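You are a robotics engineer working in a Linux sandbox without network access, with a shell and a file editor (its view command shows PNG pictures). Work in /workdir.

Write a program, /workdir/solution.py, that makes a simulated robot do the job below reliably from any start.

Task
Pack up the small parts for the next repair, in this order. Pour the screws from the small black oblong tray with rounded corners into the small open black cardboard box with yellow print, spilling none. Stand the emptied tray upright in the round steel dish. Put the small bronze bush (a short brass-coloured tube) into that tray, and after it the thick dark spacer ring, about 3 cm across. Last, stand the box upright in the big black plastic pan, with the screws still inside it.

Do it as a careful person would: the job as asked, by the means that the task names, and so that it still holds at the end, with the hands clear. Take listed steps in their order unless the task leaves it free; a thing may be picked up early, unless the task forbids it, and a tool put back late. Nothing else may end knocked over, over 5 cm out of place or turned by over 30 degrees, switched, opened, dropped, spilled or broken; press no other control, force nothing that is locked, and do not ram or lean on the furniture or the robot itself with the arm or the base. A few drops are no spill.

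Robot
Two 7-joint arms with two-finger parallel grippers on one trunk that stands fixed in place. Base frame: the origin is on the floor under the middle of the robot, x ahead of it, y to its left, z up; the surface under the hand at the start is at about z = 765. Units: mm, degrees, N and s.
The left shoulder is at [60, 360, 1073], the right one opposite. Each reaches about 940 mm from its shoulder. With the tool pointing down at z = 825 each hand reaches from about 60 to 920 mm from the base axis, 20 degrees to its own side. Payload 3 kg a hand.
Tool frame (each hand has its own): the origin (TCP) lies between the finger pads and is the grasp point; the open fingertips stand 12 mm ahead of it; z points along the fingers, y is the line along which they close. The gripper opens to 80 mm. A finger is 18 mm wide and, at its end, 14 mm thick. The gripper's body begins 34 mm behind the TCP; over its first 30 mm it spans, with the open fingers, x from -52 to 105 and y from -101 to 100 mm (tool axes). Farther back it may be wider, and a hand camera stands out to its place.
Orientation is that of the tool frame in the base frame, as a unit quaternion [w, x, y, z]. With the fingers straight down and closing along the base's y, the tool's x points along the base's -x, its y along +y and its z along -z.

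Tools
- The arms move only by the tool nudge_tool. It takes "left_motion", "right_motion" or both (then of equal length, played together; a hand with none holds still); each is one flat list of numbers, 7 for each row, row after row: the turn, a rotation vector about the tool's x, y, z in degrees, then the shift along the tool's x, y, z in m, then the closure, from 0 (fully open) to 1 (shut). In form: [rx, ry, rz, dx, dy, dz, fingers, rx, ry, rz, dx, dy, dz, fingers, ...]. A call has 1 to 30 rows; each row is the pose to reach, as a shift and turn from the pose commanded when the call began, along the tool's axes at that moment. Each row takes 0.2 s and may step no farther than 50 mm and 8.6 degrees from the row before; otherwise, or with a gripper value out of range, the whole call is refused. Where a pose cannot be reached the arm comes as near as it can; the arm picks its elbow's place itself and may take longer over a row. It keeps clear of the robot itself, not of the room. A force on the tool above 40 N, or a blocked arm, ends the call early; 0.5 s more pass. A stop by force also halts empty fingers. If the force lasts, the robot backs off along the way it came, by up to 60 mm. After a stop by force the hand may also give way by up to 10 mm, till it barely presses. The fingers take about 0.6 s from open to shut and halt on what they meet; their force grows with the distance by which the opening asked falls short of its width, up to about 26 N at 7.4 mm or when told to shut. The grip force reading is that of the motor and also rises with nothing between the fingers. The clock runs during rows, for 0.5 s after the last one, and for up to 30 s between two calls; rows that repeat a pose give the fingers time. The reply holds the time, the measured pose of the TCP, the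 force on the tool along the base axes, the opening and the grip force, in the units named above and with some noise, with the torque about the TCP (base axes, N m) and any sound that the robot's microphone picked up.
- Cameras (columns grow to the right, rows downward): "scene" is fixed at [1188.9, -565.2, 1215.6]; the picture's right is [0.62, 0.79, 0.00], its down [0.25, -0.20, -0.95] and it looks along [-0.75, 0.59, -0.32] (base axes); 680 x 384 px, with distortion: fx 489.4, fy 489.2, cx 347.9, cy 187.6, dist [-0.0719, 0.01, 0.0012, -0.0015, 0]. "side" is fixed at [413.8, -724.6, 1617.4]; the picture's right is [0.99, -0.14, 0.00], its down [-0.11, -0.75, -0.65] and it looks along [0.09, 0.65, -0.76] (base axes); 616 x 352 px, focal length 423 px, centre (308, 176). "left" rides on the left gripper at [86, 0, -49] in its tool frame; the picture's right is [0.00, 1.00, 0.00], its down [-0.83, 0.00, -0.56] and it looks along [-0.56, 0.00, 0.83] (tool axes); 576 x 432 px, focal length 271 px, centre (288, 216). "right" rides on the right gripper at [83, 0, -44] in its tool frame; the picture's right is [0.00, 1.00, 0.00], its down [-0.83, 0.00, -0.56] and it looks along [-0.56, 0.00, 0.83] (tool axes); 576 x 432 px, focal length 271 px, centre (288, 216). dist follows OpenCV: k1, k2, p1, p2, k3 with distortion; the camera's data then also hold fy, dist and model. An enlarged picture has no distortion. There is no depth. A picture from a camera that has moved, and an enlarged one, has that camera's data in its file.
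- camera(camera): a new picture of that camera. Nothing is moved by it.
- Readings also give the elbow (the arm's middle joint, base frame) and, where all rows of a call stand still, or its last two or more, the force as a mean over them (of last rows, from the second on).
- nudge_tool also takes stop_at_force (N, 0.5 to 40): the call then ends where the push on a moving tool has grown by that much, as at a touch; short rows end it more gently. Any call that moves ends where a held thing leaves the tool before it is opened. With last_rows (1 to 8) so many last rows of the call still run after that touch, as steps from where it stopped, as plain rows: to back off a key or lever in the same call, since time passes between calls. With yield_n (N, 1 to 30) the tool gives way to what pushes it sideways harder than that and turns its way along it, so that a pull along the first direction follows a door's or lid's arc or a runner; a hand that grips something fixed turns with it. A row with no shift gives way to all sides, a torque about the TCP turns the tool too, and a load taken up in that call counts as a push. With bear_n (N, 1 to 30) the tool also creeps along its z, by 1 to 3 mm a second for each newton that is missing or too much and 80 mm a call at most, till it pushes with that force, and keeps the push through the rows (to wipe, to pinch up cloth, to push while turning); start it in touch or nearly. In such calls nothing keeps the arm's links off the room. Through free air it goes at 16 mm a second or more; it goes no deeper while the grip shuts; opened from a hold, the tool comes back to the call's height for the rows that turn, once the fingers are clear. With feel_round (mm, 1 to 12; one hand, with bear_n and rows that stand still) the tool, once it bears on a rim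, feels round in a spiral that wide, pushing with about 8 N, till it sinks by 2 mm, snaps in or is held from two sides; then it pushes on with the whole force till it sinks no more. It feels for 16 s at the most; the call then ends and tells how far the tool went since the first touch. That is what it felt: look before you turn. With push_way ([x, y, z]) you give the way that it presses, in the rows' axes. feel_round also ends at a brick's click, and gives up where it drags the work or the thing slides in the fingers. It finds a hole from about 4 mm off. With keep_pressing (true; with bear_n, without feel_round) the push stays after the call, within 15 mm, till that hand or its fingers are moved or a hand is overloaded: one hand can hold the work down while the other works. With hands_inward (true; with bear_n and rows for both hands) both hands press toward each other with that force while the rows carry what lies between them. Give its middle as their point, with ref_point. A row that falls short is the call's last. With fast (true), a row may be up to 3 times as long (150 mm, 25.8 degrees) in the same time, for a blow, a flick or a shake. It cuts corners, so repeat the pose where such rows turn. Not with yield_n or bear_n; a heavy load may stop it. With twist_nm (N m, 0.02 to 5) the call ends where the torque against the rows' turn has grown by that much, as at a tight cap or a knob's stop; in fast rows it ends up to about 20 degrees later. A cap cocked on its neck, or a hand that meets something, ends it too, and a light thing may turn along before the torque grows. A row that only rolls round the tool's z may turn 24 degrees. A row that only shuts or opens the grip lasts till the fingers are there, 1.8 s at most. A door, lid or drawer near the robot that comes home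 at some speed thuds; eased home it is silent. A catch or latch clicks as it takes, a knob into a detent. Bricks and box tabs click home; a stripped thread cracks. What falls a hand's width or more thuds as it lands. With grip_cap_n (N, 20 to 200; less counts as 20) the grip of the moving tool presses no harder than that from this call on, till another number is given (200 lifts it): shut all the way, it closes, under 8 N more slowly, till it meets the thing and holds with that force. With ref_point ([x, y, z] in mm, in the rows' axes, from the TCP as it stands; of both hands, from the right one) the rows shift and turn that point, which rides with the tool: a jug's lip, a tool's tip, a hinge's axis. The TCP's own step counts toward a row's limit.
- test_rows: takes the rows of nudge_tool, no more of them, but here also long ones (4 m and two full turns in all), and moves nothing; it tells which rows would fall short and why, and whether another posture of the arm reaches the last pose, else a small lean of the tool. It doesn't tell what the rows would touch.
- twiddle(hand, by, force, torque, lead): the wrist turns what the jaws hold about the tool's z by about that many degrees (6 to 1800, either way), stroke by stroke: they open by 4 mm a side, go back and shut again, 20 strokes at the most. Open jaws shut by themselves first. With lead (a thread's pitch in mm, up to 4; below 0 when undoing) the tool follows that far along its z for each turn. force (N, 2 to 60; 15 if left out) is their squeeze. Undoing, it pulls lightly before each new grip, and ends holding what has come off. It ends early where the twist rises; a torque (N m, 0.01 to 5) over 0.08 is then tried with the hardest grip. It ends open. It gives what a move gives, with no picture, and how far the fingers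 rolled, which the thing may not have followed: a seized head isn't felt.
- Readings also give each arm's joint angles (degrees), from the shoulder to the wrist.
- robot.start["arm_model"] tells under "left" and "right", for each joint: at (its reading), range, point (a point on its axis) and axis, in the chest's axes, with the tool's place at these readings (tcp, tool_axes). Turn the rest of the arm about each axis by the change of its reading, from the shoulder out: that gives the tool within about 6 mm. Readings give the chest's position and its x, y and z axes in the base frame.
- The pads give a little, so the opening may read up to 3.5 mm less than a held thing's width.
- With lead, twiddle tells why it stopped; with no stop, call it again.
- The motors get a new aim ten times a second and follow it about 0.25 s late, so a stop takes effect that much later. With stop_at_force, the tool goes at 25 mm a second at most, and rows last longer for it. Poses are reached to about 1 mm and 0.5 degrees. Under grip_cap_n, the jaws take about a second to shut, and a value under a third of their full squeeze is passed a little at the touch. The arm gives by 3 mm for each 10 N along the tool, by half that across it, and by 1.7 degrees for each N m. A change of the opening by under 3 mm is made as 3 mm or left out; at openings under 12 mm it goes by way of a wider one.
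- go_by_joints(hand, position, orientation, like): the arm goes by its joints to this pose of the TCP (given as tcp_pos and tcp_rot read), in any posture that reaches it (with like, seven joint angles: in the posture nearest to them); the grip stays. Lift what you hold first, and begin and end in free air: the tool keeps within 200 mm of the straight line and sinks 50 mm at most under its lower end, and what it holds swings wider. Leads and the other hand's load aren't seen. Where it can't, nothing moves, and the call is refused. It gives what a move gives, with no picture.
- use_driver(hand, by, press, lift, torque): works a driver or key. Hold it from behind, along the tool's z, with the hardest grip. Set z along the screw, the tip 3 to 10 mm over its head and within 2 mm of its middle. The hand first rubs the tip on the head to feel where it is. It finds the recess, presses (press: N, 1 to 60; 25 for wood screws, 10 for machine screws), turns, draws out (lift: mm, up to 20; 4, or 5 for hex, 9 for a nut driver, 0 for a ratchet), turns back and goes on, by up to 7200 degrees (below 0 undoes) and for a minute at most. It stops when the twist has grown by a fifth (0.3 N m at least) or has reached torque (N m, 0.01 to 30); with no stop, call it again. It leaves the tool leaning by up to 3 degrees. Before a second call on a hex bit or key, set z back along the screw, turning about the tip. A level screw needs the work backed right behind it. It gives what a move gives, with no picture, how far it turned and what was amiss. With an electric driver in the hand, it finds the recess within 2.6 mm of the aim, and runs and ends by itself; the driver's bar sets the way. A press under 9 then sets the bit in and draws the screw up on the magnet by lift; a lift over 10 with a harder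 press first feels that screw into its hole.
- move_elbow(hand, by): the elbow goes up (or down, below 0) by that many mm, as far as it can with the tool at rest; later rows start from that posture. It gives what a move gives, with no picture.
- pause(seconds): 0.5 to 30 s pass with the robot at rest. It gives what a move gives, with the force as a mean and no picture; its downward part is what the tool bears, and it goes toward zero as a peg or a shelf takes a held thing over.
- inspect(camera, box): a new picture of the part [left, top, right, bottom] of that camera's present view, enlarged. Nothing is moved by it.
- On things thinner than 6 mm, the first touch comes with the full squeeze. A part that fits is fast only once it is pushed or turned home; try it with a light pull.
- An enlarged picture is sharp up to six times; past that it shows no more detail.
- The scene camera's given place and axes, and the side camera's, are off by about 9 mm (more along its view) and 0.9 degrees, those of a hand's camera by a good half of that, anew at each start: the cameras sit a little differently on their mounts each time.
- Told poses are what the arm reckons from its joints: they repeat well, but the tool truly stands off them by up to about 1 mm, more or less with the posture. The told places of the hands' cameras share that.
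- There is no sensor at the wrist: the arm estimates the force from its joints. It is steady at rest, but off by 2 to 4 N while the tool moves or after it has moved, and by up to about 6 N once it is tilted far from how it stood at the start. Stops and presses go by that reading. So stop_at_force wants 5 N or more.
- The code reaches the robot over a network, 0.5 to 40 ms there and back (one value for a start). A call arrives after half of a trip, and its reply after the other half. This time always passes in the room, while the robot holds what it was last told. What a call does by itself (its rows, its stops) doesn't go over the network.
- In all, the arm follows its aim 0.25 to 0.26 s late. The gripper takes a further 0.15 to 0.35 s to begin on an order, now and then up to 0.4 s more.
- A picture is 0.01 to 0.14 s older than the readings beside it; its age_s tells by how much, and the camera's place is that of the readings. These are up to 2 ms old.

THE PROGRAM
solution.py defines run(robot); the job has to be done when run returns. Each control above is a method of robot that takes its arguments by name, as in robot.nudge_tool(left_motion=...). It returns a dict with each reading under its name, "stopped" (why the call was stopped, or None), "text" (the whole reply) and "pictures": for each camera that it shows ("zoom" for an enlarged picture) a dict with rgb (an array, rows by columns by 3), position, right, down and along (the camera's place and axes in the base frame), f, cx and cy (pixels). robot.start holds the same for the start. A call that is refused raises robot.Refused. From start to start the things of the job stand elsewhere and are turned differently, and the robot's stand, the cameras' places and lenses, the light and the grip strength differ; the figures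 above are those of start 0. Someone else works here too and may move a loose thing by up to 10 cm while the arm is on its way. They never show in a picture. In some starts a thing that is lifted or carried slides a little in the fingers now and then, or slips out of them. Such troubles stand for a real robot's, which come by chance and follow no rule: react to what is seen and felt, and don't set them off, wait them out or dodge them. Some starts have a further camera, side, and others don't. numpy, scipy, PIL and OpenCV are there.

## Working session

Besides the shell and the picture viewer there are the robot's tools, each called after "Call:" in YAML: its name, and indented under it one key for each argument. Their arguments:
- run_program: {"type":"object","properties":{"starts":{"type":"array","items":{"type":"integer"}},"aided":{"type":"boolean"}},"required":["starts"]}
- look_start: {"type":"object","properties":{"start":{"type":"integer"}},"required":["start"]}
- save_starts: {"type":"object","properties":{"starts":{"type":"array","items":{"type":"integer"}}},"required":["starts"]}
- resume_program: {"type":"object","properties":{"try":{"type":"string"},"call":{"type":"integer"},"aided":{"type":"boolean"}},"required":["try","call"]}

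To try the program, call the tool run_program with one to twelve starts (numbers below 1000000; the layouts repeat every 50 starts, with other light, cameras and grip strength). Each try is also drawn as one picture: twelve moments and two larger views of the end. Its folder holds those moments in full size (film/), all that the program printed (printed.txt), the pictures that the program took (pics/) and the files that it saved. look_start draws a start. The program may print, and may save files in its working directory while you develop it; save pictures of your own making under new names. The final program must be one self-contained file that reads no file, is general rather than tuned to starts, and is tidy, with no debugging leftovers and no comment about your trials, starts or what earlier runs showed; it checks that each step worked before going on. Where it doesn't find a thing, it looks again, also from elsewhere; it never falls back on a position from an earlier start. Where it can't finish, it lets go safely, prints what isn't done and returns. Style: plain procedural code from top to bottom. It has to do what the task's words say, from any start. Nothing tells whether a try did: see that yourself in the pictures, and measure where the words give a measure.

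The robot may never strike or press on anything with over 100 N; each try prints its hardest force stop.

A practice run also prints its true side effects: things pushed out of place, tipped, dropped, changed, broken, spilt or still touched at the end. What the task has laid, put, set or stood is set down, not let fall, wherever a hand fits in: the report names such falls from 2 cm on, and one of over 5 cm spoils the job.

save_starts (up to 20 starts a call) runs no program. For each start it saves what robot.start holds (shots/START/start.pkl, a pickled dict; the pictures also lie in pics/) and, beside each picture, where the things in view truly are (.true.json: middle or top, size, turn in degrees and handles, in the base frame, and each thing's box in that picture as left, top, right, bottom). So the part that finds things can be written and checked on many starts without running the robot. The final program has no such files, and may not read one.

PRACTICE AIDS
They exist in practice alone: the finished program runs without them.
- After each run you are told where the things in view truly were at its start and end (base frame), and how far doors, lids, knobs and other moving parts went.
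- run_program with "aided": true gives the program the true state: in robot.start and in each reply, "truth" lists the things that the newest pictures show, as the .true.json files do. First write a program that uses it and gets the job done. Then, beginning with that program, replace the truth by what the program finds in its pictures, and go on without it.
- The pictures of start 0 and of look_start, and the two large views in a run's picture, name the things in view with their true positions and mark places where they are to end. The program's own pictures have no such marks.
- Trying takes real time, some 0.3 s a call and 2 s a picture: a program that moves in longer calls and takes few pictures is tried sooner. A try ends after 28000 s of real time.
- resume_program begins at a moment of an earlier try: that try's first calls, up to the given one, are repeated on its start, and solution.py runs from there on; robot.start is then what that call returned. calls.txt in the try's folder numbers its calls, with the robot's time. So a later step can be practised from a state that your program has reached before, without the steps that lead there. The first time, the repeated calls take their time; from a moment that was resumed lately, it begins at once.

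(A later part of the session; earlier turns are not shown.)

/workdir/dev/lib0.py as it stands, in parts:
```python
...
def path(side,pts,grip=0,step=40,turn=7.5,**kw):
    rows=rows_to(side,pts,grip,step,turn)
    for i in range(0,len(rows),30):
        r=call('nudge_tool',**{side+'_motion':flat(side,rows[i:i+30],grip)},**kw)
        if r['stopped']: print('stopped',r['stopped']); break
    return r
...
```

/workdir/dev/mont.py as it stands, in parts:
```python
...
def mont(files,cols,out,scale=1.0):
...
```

View /workdir/runs/027_start141/film.png

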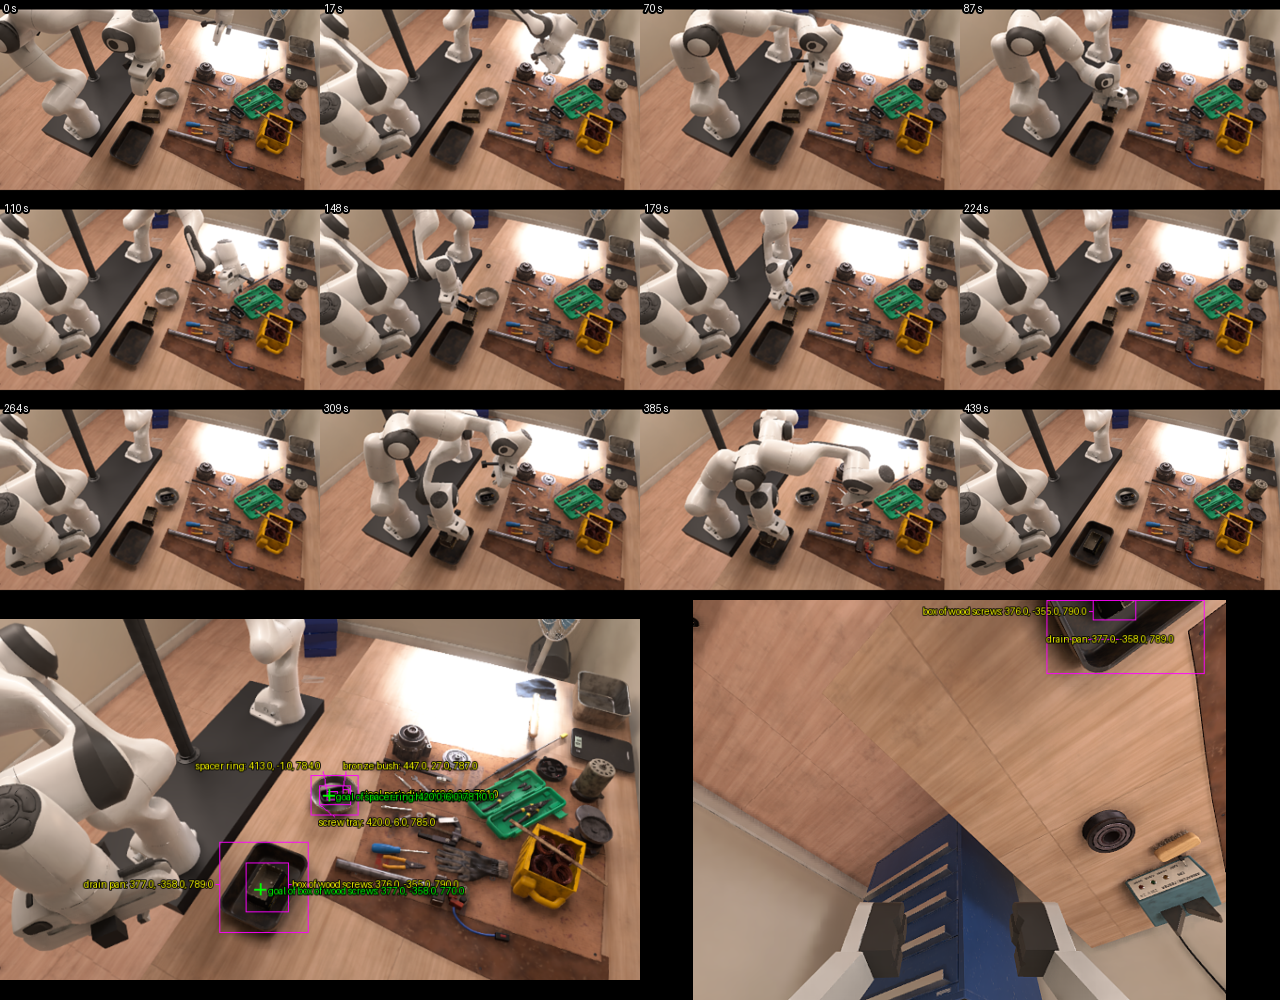

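```bash
cd /workdir && sed -n '190,232p;355,372p' runs/027_start141/calls.txt | cut -c1-170; python - <<'E'
import sys,glob,cv2,numpy as np
sys.path.insert(0,'dev'); from mont import mont
ims=[]
for n in ('194_left','228_left','261_left','361_left','205_right','369_left'):
    im=cv2.imread('runs/027_start141/pics/%s.png'%n).astype(np.float32)
    im=np.uint8(255*np.clip(im/255,0,1)**.6); cv2.putText(im,n,(5,20),0,.7,(0,255,255),2); ims.append(im)
mont(ims,3,'/tmp/b.png')
E
```

```text
190 311.6 s camera
191 313.7 s go_by_joints
192 314.5 s go_by_joints
193 315.3 s go_by_joints
194 317.3 s go_by_joints
195 317.3 s camera
196 318.5 s nudge_tool
197 318.5 s camera
198 320.5 s go_by_joints
199 320.6 s camera
200 321.5 s nudge_tool
201 321.5 s camera
202 324.8 s go_by_joints
203 324.8 s camera
204 325.8 s nudge_tool
205 325.8 s camera
206 328.4 s go_by_joints
207 330.7 s go_by_joints
208 330.7 s camera
209 332.8 s go_by_joints
210 332.8 s camera
211 336.5 s test_rows
212 336.6 s test_rows
213 338.7 s nudge_tool
214 338.8 s camera
215 340.7 s go_by_joints
216 341.5 s go_by_joints
217 342.3 s go_by_joints
218 344.2 s go_by_joints
219 344.3 s camera
220 345.2 s nudge_tool
221 345.3 s camera
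222 347.2 s go_by_joints
223 347.3 s camera
224 349.0 s nudge_tool
225 349.0 s camera
226 353.0 s go_by_joints
227 353.0 s camera
228 354.0 s nudge_tool
229 354.0 s camera
230 356.6 s go_by_joints
231 358.9 s go_by_joints
232 358.9 s camera
```

View /tmp/b.png

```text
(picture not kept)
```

```bash
cd /workdir && cat src/10_head.py src/20_arm.py
```

```text
"""Pour the screws into the box, stand the tray in the dish, put the bush and the ring
into the tray and stand the box in the pan.

Units are mm and degrees. A pose is a 4 x 4 matrix in the base frame; a thing's pose has
its origin in the middle of its foot and its x axis along its length.
"""
from functools import cache
from itertools import islice, product

import cv2
import numpy as np
from numpy.linalg import inv, norm
from scipy.optimize import least_squares
from scipy.spatial.transform import Rotation

MAT = 765.0
TABLE = MAT - 5
FLYING = TABLE + 200
CARRYING = TABLE + 110
TIPPED = 126
UP = np.array([0, 0, 1.0])
MIRROR = {'left': 1, 'right': -1}
CAMERA_ON_TOOL = np.array([85.0, 0, -47])
BENCH = (180, -660), (1020, 660)

# Where a hand's camera looks over the bench from: x, y, height, heading, lean.
LOOKOUTS = ((420, 480, 430, 0, -30), (430, 415, 430, 0, -30), (480, 260, 400, 55, -20), (535, 225, 400, 55, -20),
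            (570, 380, 390, -70, -15), (630, 400, 390, -70, -15), (660, 150, 320, -20, 0), (640, 70, 360, 45, -20),
            (400, 110, 390, -30, -28))

# The rim of each thing: length, width, corner radius, height over the foot, breadth.
RIMS = {
    'tray': (97.3, 48.8, 16, 22.5, 4.4),
    'box': (94.5, 56, 4, 54, 0),
    'dish': (149.5, 149.5, 74.75, 42, 0),
    'pan': (224, 165, 33, 58.5, 0),
    'bush': (17.7, 17.7, 8.85, 18, 4),
    'ring': (33.6, 33.6, 16.8, 12, 4.8),
}

# The least and the most that tones() may give for each thing.
TONES = {
    'tray': ((-3, -1.5, -.7, -.15), (.3, .9, 0, .12)),
    'box': ((-3, -3, -.45, -.08), (-.3, -.35, .2, .15)),
    'dish': ((-2, -1, -.55, -.1), (.8, .5, .15, .12)),
    'pan': ((-3, -3, -.55, -.1), (-.45, -.5, .1, .1)),
    'bush': ((-3, -1.4, .05, .02), (-.3, .1, .8, .3)),
    'ring': ((-3, -3, -.55, -.15), (-.25, -.45, .03, .04)),
}

PARTS = 'bush', 'ring'

# What each thing is to end in, how high over its foot that container's floor is, and how far
# a load's middle may be off the container's.
HOMES = {'tray': 'dish', 'bush': 'tray', 'ring': 'tray', 'box': 'pan'}
FLOORS = {'dish': 14, 'tray': 4, 'pan': 4}
LEEWAY = {'dish': (16, 16), 'tray': (40, 16), 'pan': (48, 32)}

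# The fingers' opening before the grasp and what they read once shut on the thing.
GRIPS = {'tray': (13, 3), 'box': (80, 66), 'bush': (40, 17.5), 'ring': (55, 33)}

# Balls that cover the hand without its fingers, in the tool frame: x, y, z, radius.
HAND = np.array([(x, y, -45, 12) for x in (-9, 9) for y in range(-90, 91, 20)]
                + [(0, y, -80, 28) for y in (-75, -35, 35, 75)]
                + [(90, 0, -60, 22), (-40, 0, -58, 17), (0, 0, -130, 55), (0, 0, -230, 60)], float)

world = {}


class Trouble(Exception):
    """A step did not work."""


# ---------------------------------------------------------------- geometry

def rot(vector):
    return cv2.Rodrigues(np.radians(np.asarray(vector, float)))[0]


def rotvec(matrix):
    return np.degrees(cv2.Rodrigues(np.array(matrix[:3, :3]))[0].ravel())


def frame(place=(0, 0, 0), turn=(0, 0, 0)):
    pose = np.eye(4)
    pose[:3, :3], pose[:3, 3] = rot(turn), place
    return pose


def upright(place, yaw):
    return frame(place, yaw * UP)


def downward(lean=0.0):
    """The tool with its fingers down, tipped by lean toward +x, and its camera on the -x side."""
    return frame(turn=(0, 180 - lean, 0))


def raised(pose, by):
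    return frame(by * UP) @ pose


def at_height(pose, z):
    return raised(pose, z - pose[2, 3])


def yaw_of(pose):
    return np.degrees(np.arctan2(-pose[0, 1], pose[1, 1]))


def tilt_of(pose):
    return np.degrees(np.arccos(np.clip(pose[2, 2], -1, 1)))


def wrap(angle):
    return (angle + 180) % 360 - 180


def apply(pose, points):
    return np.asarray(points) @ pose[:3, :3].T + pose[:3, 3]


def apart(one, other):
    return norm(one[:3, 3] - other[:3, 3])


def divide(poses, step, turn):
    """The poses after the first, with others between them so that no step is too long."""
    rows = []
    for one, other in zip(poses, poses[1:]):
        shift, swing = (inv(one) @ other)[:3, 3], rotvec(inv(one) @ other)
        count = int(max(norm(shift) / step, norm(swing) / turn)) + 1
        rows += [one @ frame(shift * k / count, swing * k / count) for k in range(1, count + 1)]
    return rows


@cache
def outline(length, width, corner, gap):
    """Points about gap apart round a rounded rectangle, and their outward normals."""
    half = np.array([length / 2 - corner, width / 2 - corner, 0])
    points, normals = [], []
    for quarter, signs in enumerate(((1, 1, 0), (-1, 1, 0), (-1, -1, 0), (1, -1, 0))):
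        count = max(1, round(np.pi / 2 * corner / gap))
        for k in range(count):
            normals.append(rot(90 * (quarter + (k + .5) / count) * UP)[:, 0])
            points.append(half * signs + corner * normals[-1])
        out, along, _ = rot(90 * (quarter + 1) * UP).T
        straight = 2 * half[quarter % 2]
        count = round(straight / gap)
        for k in range(count):
            normals.append(out)
            points.append(half * signs + corner * out + (k + .5) / count * straight * along)
    return np.array(points), np.array(normals)


# ---------------------------------------------------------------- the arms

def call(control, **arguments):
    try:
        reply = getattr(world['robot'], control)(**arguments)
    except world['robot'].Refused as refusal:
        raise Trouble(f'{control} was refused ({refusal})') from None
    if 'left_tcp_pos' in reply:
        world['readings'] = reply
    return reply


def reading(side, name):
    return np.array(world['readings'][f'{side}_{name}'], float)


def tcp(side):
    turn = Rotation.from_quat(np.roll(reading(side, 'tcp_rot'), -1))
    return frame(reading(side, 'tcp_pos'), turn.as_rotvec(degrees=True))


def linkage(side, angles):
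    """The joints' axes and points and the tool's pose at these joint angles."""
    start = world['robot'].start
    model = start['arm_model'][side]
    link = frame(start['chest position'])
    link[:3, :3] = np.transpose(start['chest axes'])
    axes, points = [], []
    for axis, point, change in zip(model['axis'], model['point'], angles - np.array(model['at'])):
        axes.append(link[:3, :3] @ axis)
        points.append(apply(link, point))
        joint = frame(turn=change * np.array(axis))
        joint[:3, 3] = point - joint[:3, :3] @ point
        link = link @ joint
    tool = frame(model['tcp'])
    tool[:3, :3] = np.transpose(model['tool_axes'])
    return np.array(axes), np.array(points), link @ tool


def shoulder(side):
    start = world['robot'].start
    return start['chest position'] + np.array(start['arm_model'][side]['point'][1])


def solve_joints(side, angles, goal, rounds=12):
    """Joint angles near the given ones that bring the tool to the goal, or None."""
    low, high = np.transpose(world['robot'].start['arm_model'][side]['range'])
    for _ in range(rounds):
        axes, points, tool = linkage(side, angles)
        error = np.r_[(goal - tool)[:3, 3] / 5.2, rotvec(goal @ inv(tool))]
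        if np.abs(error).max() < .15:
            return angles
        jacobian = np.r_[np.cross(axes, tool[:3, 3] - points).T / 300, axes.T]
        change = jacobian.T @ np.linalg.solve(jacobian @ jacobian.T + 1e-3 * np.eye(6), error)
        angles = np.clip(angles + change / max(1, np.abs(change).max() / 15), low + 3, high - 3)
    return None


def posture(side, goal, twist=0):
    """Joint angles with the elbow up that reach the goal, the first joint turned inward by twist, or None."""
    model = world['robot'].start['arm_model'][side]
    x, y, _ = apply(goal, -200 * UP) - shoulder(side)
    bearing, middle = np.degrees(np.arctan2(y, x)), np.mean(model['range'][6])
    roll = middle + wrap(MIRROR[side] * (yaw_of(goal) - bearing) - middle)
    return solve_joints(side, np.array([twist - MIRROR[side] * bearing, 10, -twist, 110, 0, 50, roll]), goal, 30)


def rims(*ignored):
    """Points along the rims of the things."""
    return np.concatenate([apply(pose, outline(*RIMS[name][:3], 10)[0] + RIMS[name][3] * UP)
                           for name, pose in world['things'].items() if name not in ignored])


def gaps(middles, tops):
    """How far each of the middles is from the nearest post that ends in one of the tops."""
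    offsets = middles[:, None] - tops
    offsets[..., 2] = np.maximum(offsets[..., 2], 0)
    return norm(offsets, axis=2).min(axis=1, initial=1000)


def clearance(side, angles, tops, bulk):
    """How far the arm stays from the mat, the tops and the robot, and a load of that bulk from tall things."""
    axes, points, tool = linkage(side, angles)
    arm = [points[5] + MIRROR[side] * (back * axes[4] - out * axes[5])
           for back, out in ((0, 0), (0, 70), (80, 60), (100, 0), (170, 20), (250, 0))]
    middles, radii = np.r_[apply(tool, HAND[:, :3]), arm], np.r_[HAND[:, 3], np.full(len(arm), 68)]
    columns = [gaps(middles, [shoulder(other)]) - (85 if other == side else 108) for other in MIRROR]
    room = np.min([gaps(middles, tops), middles[:, 2] - MAT, *columns], axis=0)
    return min((room - radii).min(), gaps(tool[None, :3, 3], world['relief'])[0] - bulk)


def alike(one, other):
    return apart(one, other) < 35 and norm(rotvec(inv(one) @ other)) < 11


def rehearse(side, angles, poses, *handled):
    """The cost of leading the tool through the poses (infinite if it can't) and the last joint angles.

    It grows with the joints' travel and with nearness to things, to the joints' ends, to a
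    straight wrist and to poses that have failed before.
    """
    low, high = np.transpose(world['robot'].start['arm_model'][side]['range'])
    tops, bulk = np.r_[rims(*handled), world['relief']], RIMS[handled[0]][0] / 2 + 35
    setbacks = sum(cost for failed, cost in world['failed'][side] if any(alike(failed, pose) for pose in poses[-6:]))
    room, slack, bend, travel = 30, 25, 15, 0
    for pose in divide([linkage(side, angles)[2]] + poses, 60, 16):
        before, angles = angles, solve_joints(side, angles, pose)
        room = -1 if angles is None else min(room, clearance(side, angles, tops, bulk))
        if room < 0 or setbacks >= 100:
            return np.inf, None
        slack, bend = min(slack, (angles - low).min(), (high - angles).min()), min(bend, angles[5])
        travel += np.abs(angles - before).max()
    return travel / 30 + (30 - room) ** 2 / 20 + (25 - slack) ** 3 / 120 + (15 - bend) ** 2 / 10 + setbacks, angles


def routes(start, goal, height):
    """The ways from start to goal by way of that height, turning one way round or the other."""
    start, end = at_height(start, max(height, start[2, 3])), at_height(goal, max(height, goal[2, 3]))
    short = wrap(yaw_of(goal) - yaw_of(start))
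    ways = []
    for swing in [short] + [short - np.copysign(360, short)] * int(abs(short) > 60):
        rest = rotvec(inv(frame(turn=swing * UP) @ start) @ end)
        way = []
        for part in np.linspace(0, 1, 7):
            way.append(frame(turn=part * swing * UP) @ start @ frame(turn=part * rest))
            way[-1][:3, 3] = start[:3, 3] + part * (end - start)[:3, 3]
        ways.append(way + [goal])
    return ways


def rows_of(side, rows):
    """The poses as a flat list of rows; a turn of over 180 degrees keeps its sense."""
    motion, turn = [], np.zeros(3)
    for row in rows:
        change = inv(tcp(side)) @ row
        short = rotvec(change)
        turn = min(short, short * (1 - 360 / max(norm(short), 1e-9)), key=lambda way: norm(way - turn))
        motion += [*turn, *change[:3, 3] / 1000, world['closure'][side]]
    return [float(number) for number in motion]


def in_reach(side, poses):
    return 'every row is in reach' in call('test_rows', **{side + '_motion': rows_of(side, poses)})['text']


def try_move(side, poses, step=40, turn=7.5, **options):
    """Lead the tool straight through the poses; False if something stopped it."""
    rows = divide([tcp(side)] + poses, step, turn)
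    for first in range(0, len(rows), 22):
        motion = {side + '_motion': rows_of(side, rows[first:first + 22])}
        if call('nudge_tool', **motion, **options)['stopped']:
            call('pause', seconds=1)  # Fingers that have lost their load take that long to shut.
            return False
    return apart(tcp(side), poses[-1]) < 5 and norm(rotvec(inv(tcp(side)) @ poses[-1])) < 3


def shun(side, pose, cost=50):
    """Make later plans keep away from a pose of the tool that did not work."""
    world['failed'][side].append((pose, cost))


def holding():
    return world['held'] is not None and float(reading(world['held']['side'], 'opening')) > 1.3


def check_load():
    if world['held'] and not holding():
        raise Trouble(f"the {world['held']['name']} has slipped out of the fingers")


def move(side, poses, step=40, turn=7.5):
    if not try_move(side, poses, step, turn):
        check_load()
        shun(side, poses[-1])
        raise Trouble(f'the {side} hand did not get where it was sent')


def feel(side, goal, force=7):
    """Go slowly to the goal, stop at a touch, and tell how far short of it the tool is."""
    try_move(side, [goal], step=3, stop_at_force=force)
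    return apart(tcp(side), goal)


def set_fingers(side, opening):
    world['closure'][side] = float(np.clip(1 - opening / 80, 0, 1))
    call('nudge_tool', **{side + '_motion': rows_of(side, [tcp(side)] * 3)})
    return float(reading(side, 'opening'))


def by_joints(side, goal, twist=0):
    """Go to the goal by the joints, ending with the elbow up."""
    angles = posture(side, goal, twist)
    if angles is None or tcp(side)[2, 3] < FLYING - 30:
        raise Trouble(f'the {side} hand cannot get there')
    call('go_by_joints', hand=side, position=goal[:3, 3].tolist(), like=angles.tolist(),
         orientation=np.roll(Rotation.from_matrix(goal[:3, :3]).as_quat(), 1).tolist())


def fly(side, goal, twist=0):
    """Bring the empty hand to the goal from above, if need be by way of the open space ahead."""
    if apart(tcp(side), goal) > 120 or norm(rotvec(inv(tcp(side)) @ goal)) > 30:
        if tcp(side)[2, 3] < FLYING - 10:
            try_move(side, [at_height(tcp(side), FLYING)])
        above = at_height(goal, max(goal[2, 3], FLYING))
        try:
            by_joints(side, above, twist)
        except Trouble:
            shun(side, goal, 15)
            by_joints(side, frame((540, 150 * MIRROR[side], TABLE + 340)) @ downward())
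            by_joints(side, above, twist)
    if apart(tcp(side), goal) > 2 or norm(rotvec(inv(tcp(side)) @ goal)) > 2:
        move(side, [goal])


def free_hands():
    return [side for side in MIRROR if not world['held'] or world['held']['side'] != side]


def make_way(working=None):
    """Park the empty hands, all but the working one, out to their sides, with the shoulders facing ahead."""
    for side in free_hands():
        if side != working:
            fly(side, upright((350, 640 * MIRROR[side], TABLE + 420), 40 * MIRROR[side]) @ downward(), 45)
```

```bash
cd /workdir && cat src/30_see.py; cat mk.sh; cat dev/rl.py; ls dev
```

```text
# ---------------------------------------------------------------- pictures

def view_of(picture, side, margin=3):
    """A hand camera's picture with its told pose and a mask of what the hand does not hide."""
    told = frame(picture['position'])
    told[:3, :3] = np.transpose([picture['right'], picture['down'], picture['along']])
    view = {'side': side, 'rgb': picture['rgb'], 'told': told, 'f': picture['f'],
            'centre': np.array([picture['cx'], picture['cy']]) - .5,
            'free': np.ones(picture['rgb'].shape[:2], np.float32)}
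    half = float(reading(side, 'opening')) / 2
    for sign in (1, -1):
        finger = [(x, sign * (half + y), z) for x in (9 + margin, -20) for y, z in
                  ((-margin, 12 + margin), (15 + margin, 12 + margin), (-margin, -8), (30 + margin, -18),
                   (5, -34), (45, -34))]
        hide(view, apply(tcp(side), finger))
    return view


def hide(view, points):
    hull = cv2.convexHull(np.clip(project(view, points), -5000, 5000).astype(np.int32))
    cv2.fillConvexPoly(view['free'], hull, 0)


def camera_pose(view):
    return view['told'] @ world['mount'][view['side']]


def project(view, points):
    seen = apply(inv(camera_pose(view)), points)
    return view['centre'] + view['f'] * seen[..., :2] / np.maximum(seen[..., 2:], 1)


def sample(image, pixels):
    """The image's values at a two-dimensional array of pixels; zero outside the picture."""
    return cv2.remap(image, np.float32(pixels), None, cv2.INTER_LINEAR)


def snap(side, margin=3):
    return view_of(call('camera', camera=side)['pictures'][side], side, margin)


def grid(low, high, cell, z):
    x, y = np.meshgrid(np.arange(low[0], high[0], cell), np.arange(low[1], high[1], cell))
    return np.dstack([x, y, np.full_like(x, z, float)])


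def laid_on(view, cells):
    """The picture's log colours at a level grid of points, and where it shows them."""
    pixels = project(view, cells)
    cell = cells[0, 1, 0] - cells[0, 0, 0]
    blur = .4 * cell * view['f'] / abs(view['told'][2, 3] - cells[0, 0, 2])
    smooth = cv2.GaussianBlur(np.float32(view['rgb']), (0, 0), max(blur, .4))
    return np.log(sample(smooth, pixels) + 15), shrink(sample(view['free'], pixels) > .99, 5)


def shrink(mask, size):
    return cv2.erode(np.float32(mask), np.ones((size, size)))


def edges(image):
    """The strength of the edges in a colour image and the direction across them, doubled."""
    down, right = np.gradient(image, axis=(0, 1))
    tensor = ((right + 1j * down) ** 2).sum(axis=2)
    return np.sqrt(np.abs(tensor)), np.angle(tensor)


# ---------------------------------------------------------------- calibration and the room

def tracks(views):
    """Marks on the bench seen in three views or more, as rays in each camera's axes."""
    cells = grid((200, -500), (1050, 600), 1.4, MAT)
    maps = []
    for view in views:
        image, seen = laid_on(view, cells)
        grey = cv2.GaussianBlur(image.mean(axis=2), (0, 0), .8)
        grey = 128 + 200 * seen * (grey - cv2.GaussianBlur(grey, (0, 0), 8))
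        maps.append((np.uint8(np.clip(grey, 0, 255)), np.uint8(shrink(seen, 13))))
    found = [np.zeros((0, len(views), 3))]
    for image, seen in maps:
        marks = cv2.goodFeaturesToTrack(image, 150, .02, 12, mask=seen)
        if marks is None:
            continue
        rays = np.zeros((len(marks), len(views), 3))
        for index, (other, other_seen) in enumerate(maps):
            moved, ok, _ = cv2.calcOpticalFlowPyrLK(image, other, marks, None, winSize=(15, 15), maxLevel=2)
            ok = ok & sample(other_seen, moved) & (norm(moved - marks, axis=2) < 25)
            for k in np.flatnonzero(ok):
                patches = [cv2.getRectSubPix(source, (15, 15), at[k, 0].tolist())
                           for source, at in ((image, marks), (other, moved))]
                if cv2.matchTemplate(*patches, cv2.TM_CCOEFF_NORMED)[0, 0] > .85:
                    ray = apply(inv(camera_pose(views[index])), cells[0, 0] + np.r_[1.4 * moved[k, 0], 0])
                    rays[k, index] = ray / norm(ray)
        found.append(rays[(rays[..., 2] > 0).sum(axis=1) >= 3])
    return np.concatenate(found)


def calibrate(views):
    """Find how the hand cameras sit on their mounts, so that the rays to each mark meet."""
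    def triangulate(shifts):
        world['mount'] = {side: frame(shift[:3], shift[3:]) for side, shift in zip(MIRROR, shifts.reshape(2, 6))}
        poses = np.array([camera_pose(view) for view in views])
        ways, origins = np.einsum('vab,kvb->kva', poses[:, :3, :3], rays), poses[:, :3, 3]
        across = (np.eye(3) - ways[..., None] * ways[..., None, :]) * (rays[..., 2] > 0)[..., None, None]
        marks = np.linalg.solve(across.sum(axis=1), np.einsum('kvab,vb->ka', across, origins)[..., None])[..., 0]
        offsets = marks[:, None] - origins
        return marks, 400 * np.einsum('kvab,kvb->kva', across, offsets / norm(offsets, axis=2, keepdims=True))

    def residuals(shifts):
        marks, misses = triangulate(shifts)
        return np.r_[misses[rays[..., 2] > 0].ravel(), .4 * (marks[on_mat, 2] - MAT), .5 * shifts / usual]

    rays = tracks(views)
    usual, shifts, on_mat = np.tile([5, 5, 5, .5, .5, .5], 2), np.zeros(12), np.zeros(len(rays), bool)
    for tolerance in (3, 1.2, 1.2, 1.2):
        if len(rays) < 20:
            raise Trouble('there are too few marks on the bench to calibrate the cameras')
        shifts = least_squares(residuals, shifts, loss='soft_l1', f_scale=.3, x_scale=usual, max_nfev=8).x
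        marks, misses = triangulate(shifts)
        good = norm(misses, axis=2).max(axis=1) < tolerance
        rays, heights = rays[good], marks[good, 2]
        level = np.abs(heights[:, None] - heights) < 1
        on_mat = level[np.argmax(level.sum(axis=1) * (np.abs(heights - MAT) < 6))]


def map_clutter(views):
    """Note what is not bare table, and the table's colour in each camera."""
    cells = grid(*BENCH, 4, TABLE)
    laid = [laid_on(view, cells) for view in views]
    busy = sum(seen * (edges(image)[0] > .12) for image, seen in laid) >= .6 * sum(seen for _, seen in laid)
    world['clutter'] = cells[cv2.medianBlur(np.uint8(busy), 3) > 0]
    for side in MIRROR:
        bare = np.concatenate([image[seen * shrink(~busy, 21) > 0]
                               for view, (image, seen) in zip(views, laid) if view['side'] == side])
        world['wood'][side] = np.median(bare[bare[:, 0] <= np.percentile(bare[:, 0], 60)], axis=0)
    return busy


def map_tall_things(views, busy):
    """Note the tops of tall things, by the height at which neighbouring views agree."""
    def pattern(view):
        image, seen = laid_on(view, cells)
        grey = image.mean(axis=2)
        grey -= cv2.GaussianBlur(grey, (0, 0), 3)
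        return grey * seen / np.sqrt(cv2.blur(grey * grey, (7, 7)) + .005), seen

    pairs = [pair for pair in zip(views, views[1:]) if apart(pair[0]['told'], pair[1]['told']) < 80]
    levels, agreement = np.arange(MAT, MAT + 160, 10), []
    for level in levels:
        cells = grid(*BENCH, 4, level)
        total, count = sum(np.multiply(pattern(one), pattern(other)) for one, other in pairs)
        agreement.append(cv2.blur(total, (9, 9)) / np.maximum(cv2.blur(count, (9, 9)), 1))
    agreement = np.array(agreement)
    sure = agreement.max(axis=0) > np.maximum(.2, agreement[:2].max(axis=0) + .1)
    top = cv2.medianBlur(np.float32(np.where(sure, levels[agreement.argmax(axis=0)], MAT)), 5)
    tall = cv2.morphologyEx(np.uint8((top > MAT + 50) & busy), cv2.MORPH_CLOSE, np.ones((3, 3)))
    tall = cv2.morphologyEx(tall, cv2.MORPH_OPEN, cv2.getStructuringElement(cv2.MORPH_ELLIPSE, (13, 13)))
    cells[..., 2] = cv2.dilate(top * tall, cv2.getStructuringElement(cv2.MORPH_ELLIPSE, (9, 9))) + 5
    world['relief'] = cells[::3, ::3][cells[::3, ::3, 2] > MAT]


# ---------------------------------------------------------------- finding things

def rim_of(name, count=50):
    """Points on the edges of a thing's rim and their normals, in the thing's own frame."""
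    length, width, corner, height, breadth = RIMS[name]
    points, normals = outline(length, width, corner, 1.8 * (length + width) / count)
    if breadth:
        points, normals = np.r_[points, points - breadth * normals], np.r_[normals, normals]
    return points + height * UP, normals


def peaks(score, cells, radius, count):
    found = []
    for _ in range(count):
        row, column = np.unravel_index(score.argmax(), score.shape)
        found.append((float(score[row, column]), row, column))
        score = np.where(norm(cells - cells[row, column], axis=2) < radius, -1, score)
    return found


def search_rim(name, views, low, high, foot):
    """The level poses between low and high at which the views' edges best follow the thing's rim."""
    length, width, _, height, _ = RIMS[name]
    cell = float(np.clip(width / 30, 1.2, 3))
    border = int(np.hypot(length, width) / 2 / cell) + 2
    cells = grid(np.subtract(low, border * cell), np.add(high, border * cell), cell, foot + height)
    total, count = np.zeros((12, *cells.shape[:2]), np.float32), np.float32(0)
    for view in views:
        image, seen = laid_on(view, cells)
        if seen.any():
            strength, across = edges(cv2.GaussianBlur(image, (0, 0), .7))
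            strength, count = seen * strength / (strength + .1), count + seen
            for way in range(12):
                total[way] += strength * (np.cos(across / 2 - np.float32(way * np.pi / 12)) ** 8 - .25)
    total /= count + .3
    shown = np.float32(np.broadcast_to(count > 0, cells.shape[:2]))
    points, normals = rim_of(name)
    cells = cells[border:-border, border:-border] - height * UP
    rows, columns = cells.shape[:2]
    best, best_yaw = np.full((rows, columns), -1, np.float32), np.zeros((rows, columns))
    for yaw in range(0, 180, 4) if length > width else [0]:
        ways = np.rint((np.degrees(np.arctan2(normals[:, 1], normals[:, 0])) + yaw) / 15).astype(int) % 12
        offsets = np.rint(points @ rot(yaw * UP).T / cell).astype(int) + border
        score = sum(total[way, y:y + rows, x:x + columns] for way, (x, y, _) in zip(ways, offsets))
        score /= .3 * len(points) + .7 * sum(shown[y:y + rows, x:x + columns] for x, y, _ in offsets)
        best_yaw[score > best], best = yaw, np.maximum(best, score)
    return [(score, upright(cells[row, column], best_yaw[row, column]))
            for score, row, column in peaks(best, cells, width / 3, 6)]


def search_brass(views, low, high, foot):
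    """The places between low and high with a brass-coloured spot of the bush's size."""
    cells = grid(np.subtract(low, 25), np.add(high, 25), 1, foot + 9)
    radius = norm(grid((-24, -24), (25, 25), 1, 0), axis=2)
    core, surround = np.clip(1 - (radius / 13) ** 4, 0, 1), (radius > 16) & (radius < 24)
    total = count = np.zeros(cells.shape[:2], np.float32)
    for view in views:
        image, seen = laid_on(view, cells)
        image -= world['wood'][view['side']]
        brass = np.clip((image @ np.float32([.3, .7, -1]) - .08) / .2, 0, 1)
        brass *= np.clip((image @ np.float32([1, -1, 0]) + .25) / .1, 0, 1)
        total, count = total + seen * brass, count + seen
    score = cv2.filter2D(total / (count + .2), -1, core / core.sum() - 2 * surround / surround.sum())
    cells = cells[25:-25, 25:-25] - 9 * UP
    return [(score / 2, frame(cells[row, column])) for score, row, column in peaks(score[25:-25, 25:-25], cells, 15, 6)]


def fit_rim(name, views, pose, spread, pivot=None):
    """Shift and turn the pose about the pivot, within the spread, till the rim lies on edges."""
    points, normals = rim_of(name, 70)
    pivot = raised(pose, RIMS[name][3]) if pivot is None else pivot
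    points, tangents = (apply(inv(pivot) @ pose, line) for line in (points, points + np.cross(UP, normals)))
    spread, random = np.array(spread, float), np.random.default_rng(0)
    mean, sigma, score = np.zeros(6), spread, 0
    for blur in (1.6, .9, .5):
        maps = []
        for view in views:
            pixels = max(.7, blur * view['f'] / apart(camera_pose(view), pivot))
            strength, across = edges(np.log(cv2.GaussianBlur(np.float32(view['rgb']), (0, 0), pixels) + 15))
            crest = strength / (cv2.dilate(strength, np.ones((2 * int(2 * pixels) + 1,) * 2)) + 1e-6)
            strength = crest * strength / (strength + .07 / pixels)
            maps.append(np.dstack([strength, np.cos(across), np.sin(across), view['free']]))
        for _ in range(5):
            tries = mean + sigma * random.standard_normal((300, 6))
            tries[0] = mean
            moved = points @ Rotation.from_rotvec(tries[:, 3:], degrees=True).as_matrix().transpose(0, 2, 1)
            moved, here = apply(pivot, moved + tries[:, None, :3]), pivot @ frame(mean[:3], mean[3:])
            total, count = np.zeros(len(tries)), .1 * len(points)
            for view, edge_map in zip(views, maps):
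                along = (project(view, apply(here, tangents)) - project(view, moved[0])) @ [1, 1j]
                strength, cos, sin, free = np.moveaxis(sample(edge_map, project(view, moved)), 2, 0)
                match = (1 - cos * np.cos(2 * np.angle(along)) - sin * np.sin(2 * np.angle(along))) / 2
                total, count = total + (free * strength * (match ** 4 - .25)).sum(axis=1), count + free[0].sum()
            scores = total / count - .004 * ((tries / (spread + 1e-6)) ** 2).sum(axis=1)
            elite = tries[np.argsort(-scores)[:20]]
            mean, sigma, score = elite.mean(axis=0), 1.2 * elite.std(axis=0) + .03 * spread, scores.max()
    return score, pivot @ frame(mean[:3], mean[3:]) @ inv(pivot) @ pose


def visible(name, views, pose):
    """The part of the thing's rim that the views show."""
    rim = apply(pose, rim_of(name)[0])[None]
    return np.any([sample(view['free'], project(view, rim)) > .99 for view in views], axis=0).mean()


def tones(name, views, pose):
    """How light the inside and the rim are against the surroundings, and how warm and green the rim is."""
    length, width, corner, height, breadth = RIMS[name]
    points, normals = outline(length, width, corner, (length + width) / 28)
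    zones = np.array([points / 2, points - normals * (breadth / 2 or 5), points + normals * (6 + length / 20)])
    found = []
    for view in views:
        pixels = project(view, apply(pose, zones + height * UP))
        seen = sample(view['free'], pixels) > .99
        if seen.mean(axis=1).min() > .2:
            colours = np.log(sample(view['rgb'], pixels) + 15.0) - world['wood'][view['side']]
            inside, rim = (np.median(colours[zone, seen[zone]], axis=0) for zone in (0, 1))
            outside = np.percentile(colours[2, seen[2]].mean(axis=1), 75)
            found.append([inside.mean() - outside, rim.mean() - outside, rim @ (1, 0, -1), rim @ (-.5, 1, -.5)])
    return np.median(found, axis=0) if found else np.full(4, np.nan)
#!/bin/sh
cd /workdir; cat src/10_head.py src/20_arm.py src/30_see.py src/35_find.py src/40_job.py > solution.py
[ -n "$1" ] && cat src/$1.py >> solution.py
python -m py_compile solution.py
exec(''.join(open(f'src/{f}.py').read() for f in('10_head','20_arm','30_see','35_find','40_job'))+open('dev/off.py').read())
sys.path.insert(0,'dev'); from mont import mont
np.set_printoptions(suppress=True,linewidth=200,precision=2)
def loadrun(d):
    L=pickle.load(open(f'runs/{d}/log.pkl','rb')); world.update(L['world'])
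    class R: start=pickle.load(open('shots/%d/start.pkl'%(int(d.split('start')[1])%50),'rb'))
    world['robot']=R
    for v in L['views']: v['rgb']=cv2.imdecode(v['rgb'],1); v['free']=np.float32(np.unpackbits(v['free'],axis=1))
    return L
def tru(v,k):
    t=v['note']['truth'][k]; return upright([*t['centre'][:2],t['centre'][2]-t['size'][2]/2],t['yaw'])
def draw(v,*items):
    im=np.ascontiguousarray((v['rgb']*(.6+.4*v['free'][...,None])).astype(np.uint8)[...,::-1])
    for (k,p),c in zip(items,[(0,255,0),(0,0,255),(255,255,0),(255,0,255)]):
        for u in project(v,apply(p,rim_of(k)[0])): cv2.circle(im,tuple(int(round(x)) for x in np.clip(u,-9,999)),1,c,-1)
    return im
D.pkl
calib.py
det.py
det2.py
ed.py
ev1.py
ev2.py
lastpics.py
lib0.py
ls_truth.py
mont.py
off.py
plan_all.py
plan_pour.py
plan_pour2.py
plan_pour3.py
probe.py
rl.py
seeoff.py
sweep.py
vis.py
```

```bash
cd /workdir && sed -n '160,190p;318,340p' runs/027_start141/calls.txt | tr '\n' ';'; echo; cat runs/027_start141/pics/194_left.json; cat dev/off.py; cat src/dbg.py; cat dev/ed.py; ls runs/027_start141; ls shots/41
```

```text
160 275.4 s nudge_tool;161 277.0 s nudge_tool;162 278.2 s nudge_tool;163 279.5 s nudge_tool;164 279.8 s test_rows;165 283.1 s nudge_tool;166 283.1 s camera;167 285.5 s go_by_joints;168 286.3 s go_by_joints;169 287.1 s go_by_joints;170 289.8 s go_by_joints;171 289.9 s camera;172 291.6 s nudge_tool;173 291.6 s camera;174 293.6 s go_by_joints;175 293.6 s camera;176 294.6 s nudge_tool;177 294.6 s camera;178 297.9 s go_by_joints;179 298.0 s camera;180 298.9 s nudge_tool;181 298.9 s camera;182 301.6 s go_by_joints;183 304.6 s go_by_joints;184 304.6 s camera;185 306.7 s go_by_joints;186 306.7 s camera;187 309.4 s test_rows;188 309.4 s test_rows;189 311.6 s nudge_tool;190 311.6 s camera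;
{"position": [376.7, -272.5, 942.2], "right": [1.0, 0.0052, 0.0043], "down": [0.0019, -0.8252, 0.5648], "along": [0.0064, -0.5648, -0.8252], "f": 270.9, "cx": 288.0, "cy": 216.0, "age_s": 0.041}import pickle,json,glob,sys,time
NAMES={'tray':'screw tray','box':'box of wood screws','dish':'steel parts dish','pan':'drain pan','ring':'spacer ring','bush':'bronze bush'}
def setup(s,jit=0,seed=0):
    st=pickle.load(open(f'shots/{s}/start.pkl','rb')); T={}
    for f in glob.glob(f'shots/{s}/pics/*.true.json'):
        for t in json.load(open(f))['things']: T.setdefault(t['name'],t)
    class R: start=st
    th={k:upright([*T[n]['centre'][:2],T[n]['foot_top_z'][0]],T[n]['yaw']) for k,n in NAMES.items()}
    c=th['tray'][:3,3]+[-270,237,0]
    rng=np.random.default_rng(s*100+seed)
    if jit:
        rad={'tray':50,'box':60,'dish':78,'pan':115,'ring':25,'bush':15}
        for k in ('box','dish','pan','ring','bush'):
            for _ in range(50):
                a=rng.uniform(0,6.28); p=th[k][:3,3]+jit*np.array([np.cos(a),np.sin(a),0])
                if 200+rad[k]*.6<p[0]<c[0]-60 and abs(p[1])<600 and all(norm(p-th[o][:3,3])>rad[k]+rad[o]+20 for o in th if o!=k): th[k][:3,3]=p; break
    world.update(robot=R,readings=dict(st),closure={'left':0.,'right':0.},things=th,relief=np.array([[c[0]+r*np.cos(a),c[1]+r*np.sin(a),885] for r in(0,35,70) for a in np.arange(0,6.28,.3)]))
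    return th
def mock(s,jit=0,seed=0):
    th=setup(s,jit,seed); t=th['tray'][:3,3]-[850,124,0]
    g=grid(*BENCH,6,TABLE).reshape(-1,3); q=g-t
    m=((q[:,0]>505+(430-q[:,1])*.1)&(q[:,1]>-130)&(q[:,1]<440))|((q[:,0]>505)&(q[:,1]>-265)&(q[:,1]<=-130))|(g[:,0]<208)
    world.update(held=None,lost={},failed={'left':[],'right':[]},first=dict(th),clutter=g[m]); return th


import time, pickle, traceback
NAMES={'tray':'screw tray','box':'box of wood screws','dish':'steel parts dish','pan':'drain pan','ring':'spacer ring','bush':'bronze bush'}
TR={}; LOG=[]; VIEWS=[]; ERR=[]; SCREWS=[]
_call=call
def call(control,**a):
    p0={s:tcp(s)[:3,3] for s in MIRROR}; held=world['held'] and world['held']['name']
    r=_call(control,**a)
    if r.get('stopped') and 'as was asked' not in r['stopped']: print(' STOP',str(r['stopped'])[:70],r['clock'],held)
    for line in r['text'].split('\n'):
        if 'out of reach' in line or 'would fall short' in line: print(' REACH',line[:210],r.get('clock'))
    if 'clock' in r: LOG.append((control,r['clock'],tcp('left'),tcp('right'),r['left_opening'],r['right_opening'],r.get('truth'),held,{s:(r[s+'_joint angles'],r[s+'_force']) for s in MIRROR}))
    for t in r.get('truth',[]):
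        for k,n in NAMES.items():
            if t['name']==n:
                if k in TR and not(held==k or held in('tray',) and k in('bush','ring')) and norm(np.array(t['centre'])-TR[k]['centre'])>20 and k!='bush':
                    c=np.array(TR[k]['centre'])
                    print(' MOVED',k,(t['centre']-c).astype(int),t['yaw']-TR[k]['yaw'],r.get('clock'),control,min((round(norm(tcp(s)[:3,3]-c)),round(norm(p0[s]-c))) for s in MIRROR))
                TR[k]=t
    return r
def true(k):
    t=TR[k]; return upright([*t['centre'][:2],t['centre'][2]-t['size'][2]/2],t['yaw'])
_snap=snap
def snap(side,margin=3):
    v=_snap(side,margin); v['note']=dict(things=dict(world['things']),held=world['held'] and dict(world['held']),tcp=tcp(side),truth=dict(TR),clock=world['readings']['clock'],by=[f.name for f in traceback.extract_stack()[-5:-1]],screws=[t for t in world['readings'].get('truth',[]) if t['name']=='screw'])
    VIEWS.append(v); return v
_remember=remember
def remember(k,p):
    p=_remember(k,p); by=traceback.extract_stack()[-2].name
    if k in TR and by not in('put','remember','_remember') and traceback.extract_stack()[-3].name!='remember':
        e=(p-true(k))[:3,3]; ERR.append((k,by,e))
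        if norm(e)>(4.5 if k in('box','pan') else 3): print(' err',k,by,e.round(1),'tilt',round(tilt_of(p)),TR[k]['tilt'])
    return p
_locate0=locate
def locate(k,view):
    view['note'].setdefault('asks',[]).append(k); off=_locate0(k,view)
    if off is None: print(' none',k,len(VIEWS)-1)
    return off
_pick=pick
def pick(k,plan):
    print(k,plan.get('side'),round(min(plan['cost'],999)),end=' ; ',flush=True); _pick(k,plan)
_recover=recover
def recover():
    h=world['held'] and world['held']['name']
    if h in TR and not holding(): print(' dropped',h,TR[h]['centre'],TR[h]['tilt'],'tcp',tcp(world['held']['side'])[:3,3].round())
    _recover()
_run=run
def run(robot):
    try: _run(robot)
    finally:
        if len(TR)==6:
            rel=lambda a,b:(*apply(inv(true(b)),TR[a]['centre']).round().astype(int).tolist(),TR[a]['tilt'])
            print('END',rel('tray','dish'),rel('bush','tray'),rel('ring','tray'),rel('box','pan'))
        for v in VIEWS: v['free']=np.packbits(v['free']>.5,axis=1); v['rgb']=cv2.imencode('.png',v['rgb'])[1]
        pickle.dump(dict(log=LOG,views=VIEWS,err=ERR,world={k:v for k,v in world.items() if k not in('robot','readings')}),open('log.pkl','wb'))
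def sub(f,a,b):
    s=open(f).read(); assert s.count(a)==1,(f,a,s.count(a)); open(f,'w').write(s.replace(a,b))
def between(f,a,b,new):
    s=open(f).read(); i=s.index(a); j=s.index(b,i) if b else len(s); open(f,'w').write(s[:i]+new+s[j:])
H,A,S,F,J=('src/%s.py'%n for n in ('10_head','20_arm','30_see','35_find','40_job'))
calls.txt
film
film.png
pics
printed.txt
solution.py
pics
start.pkl
```

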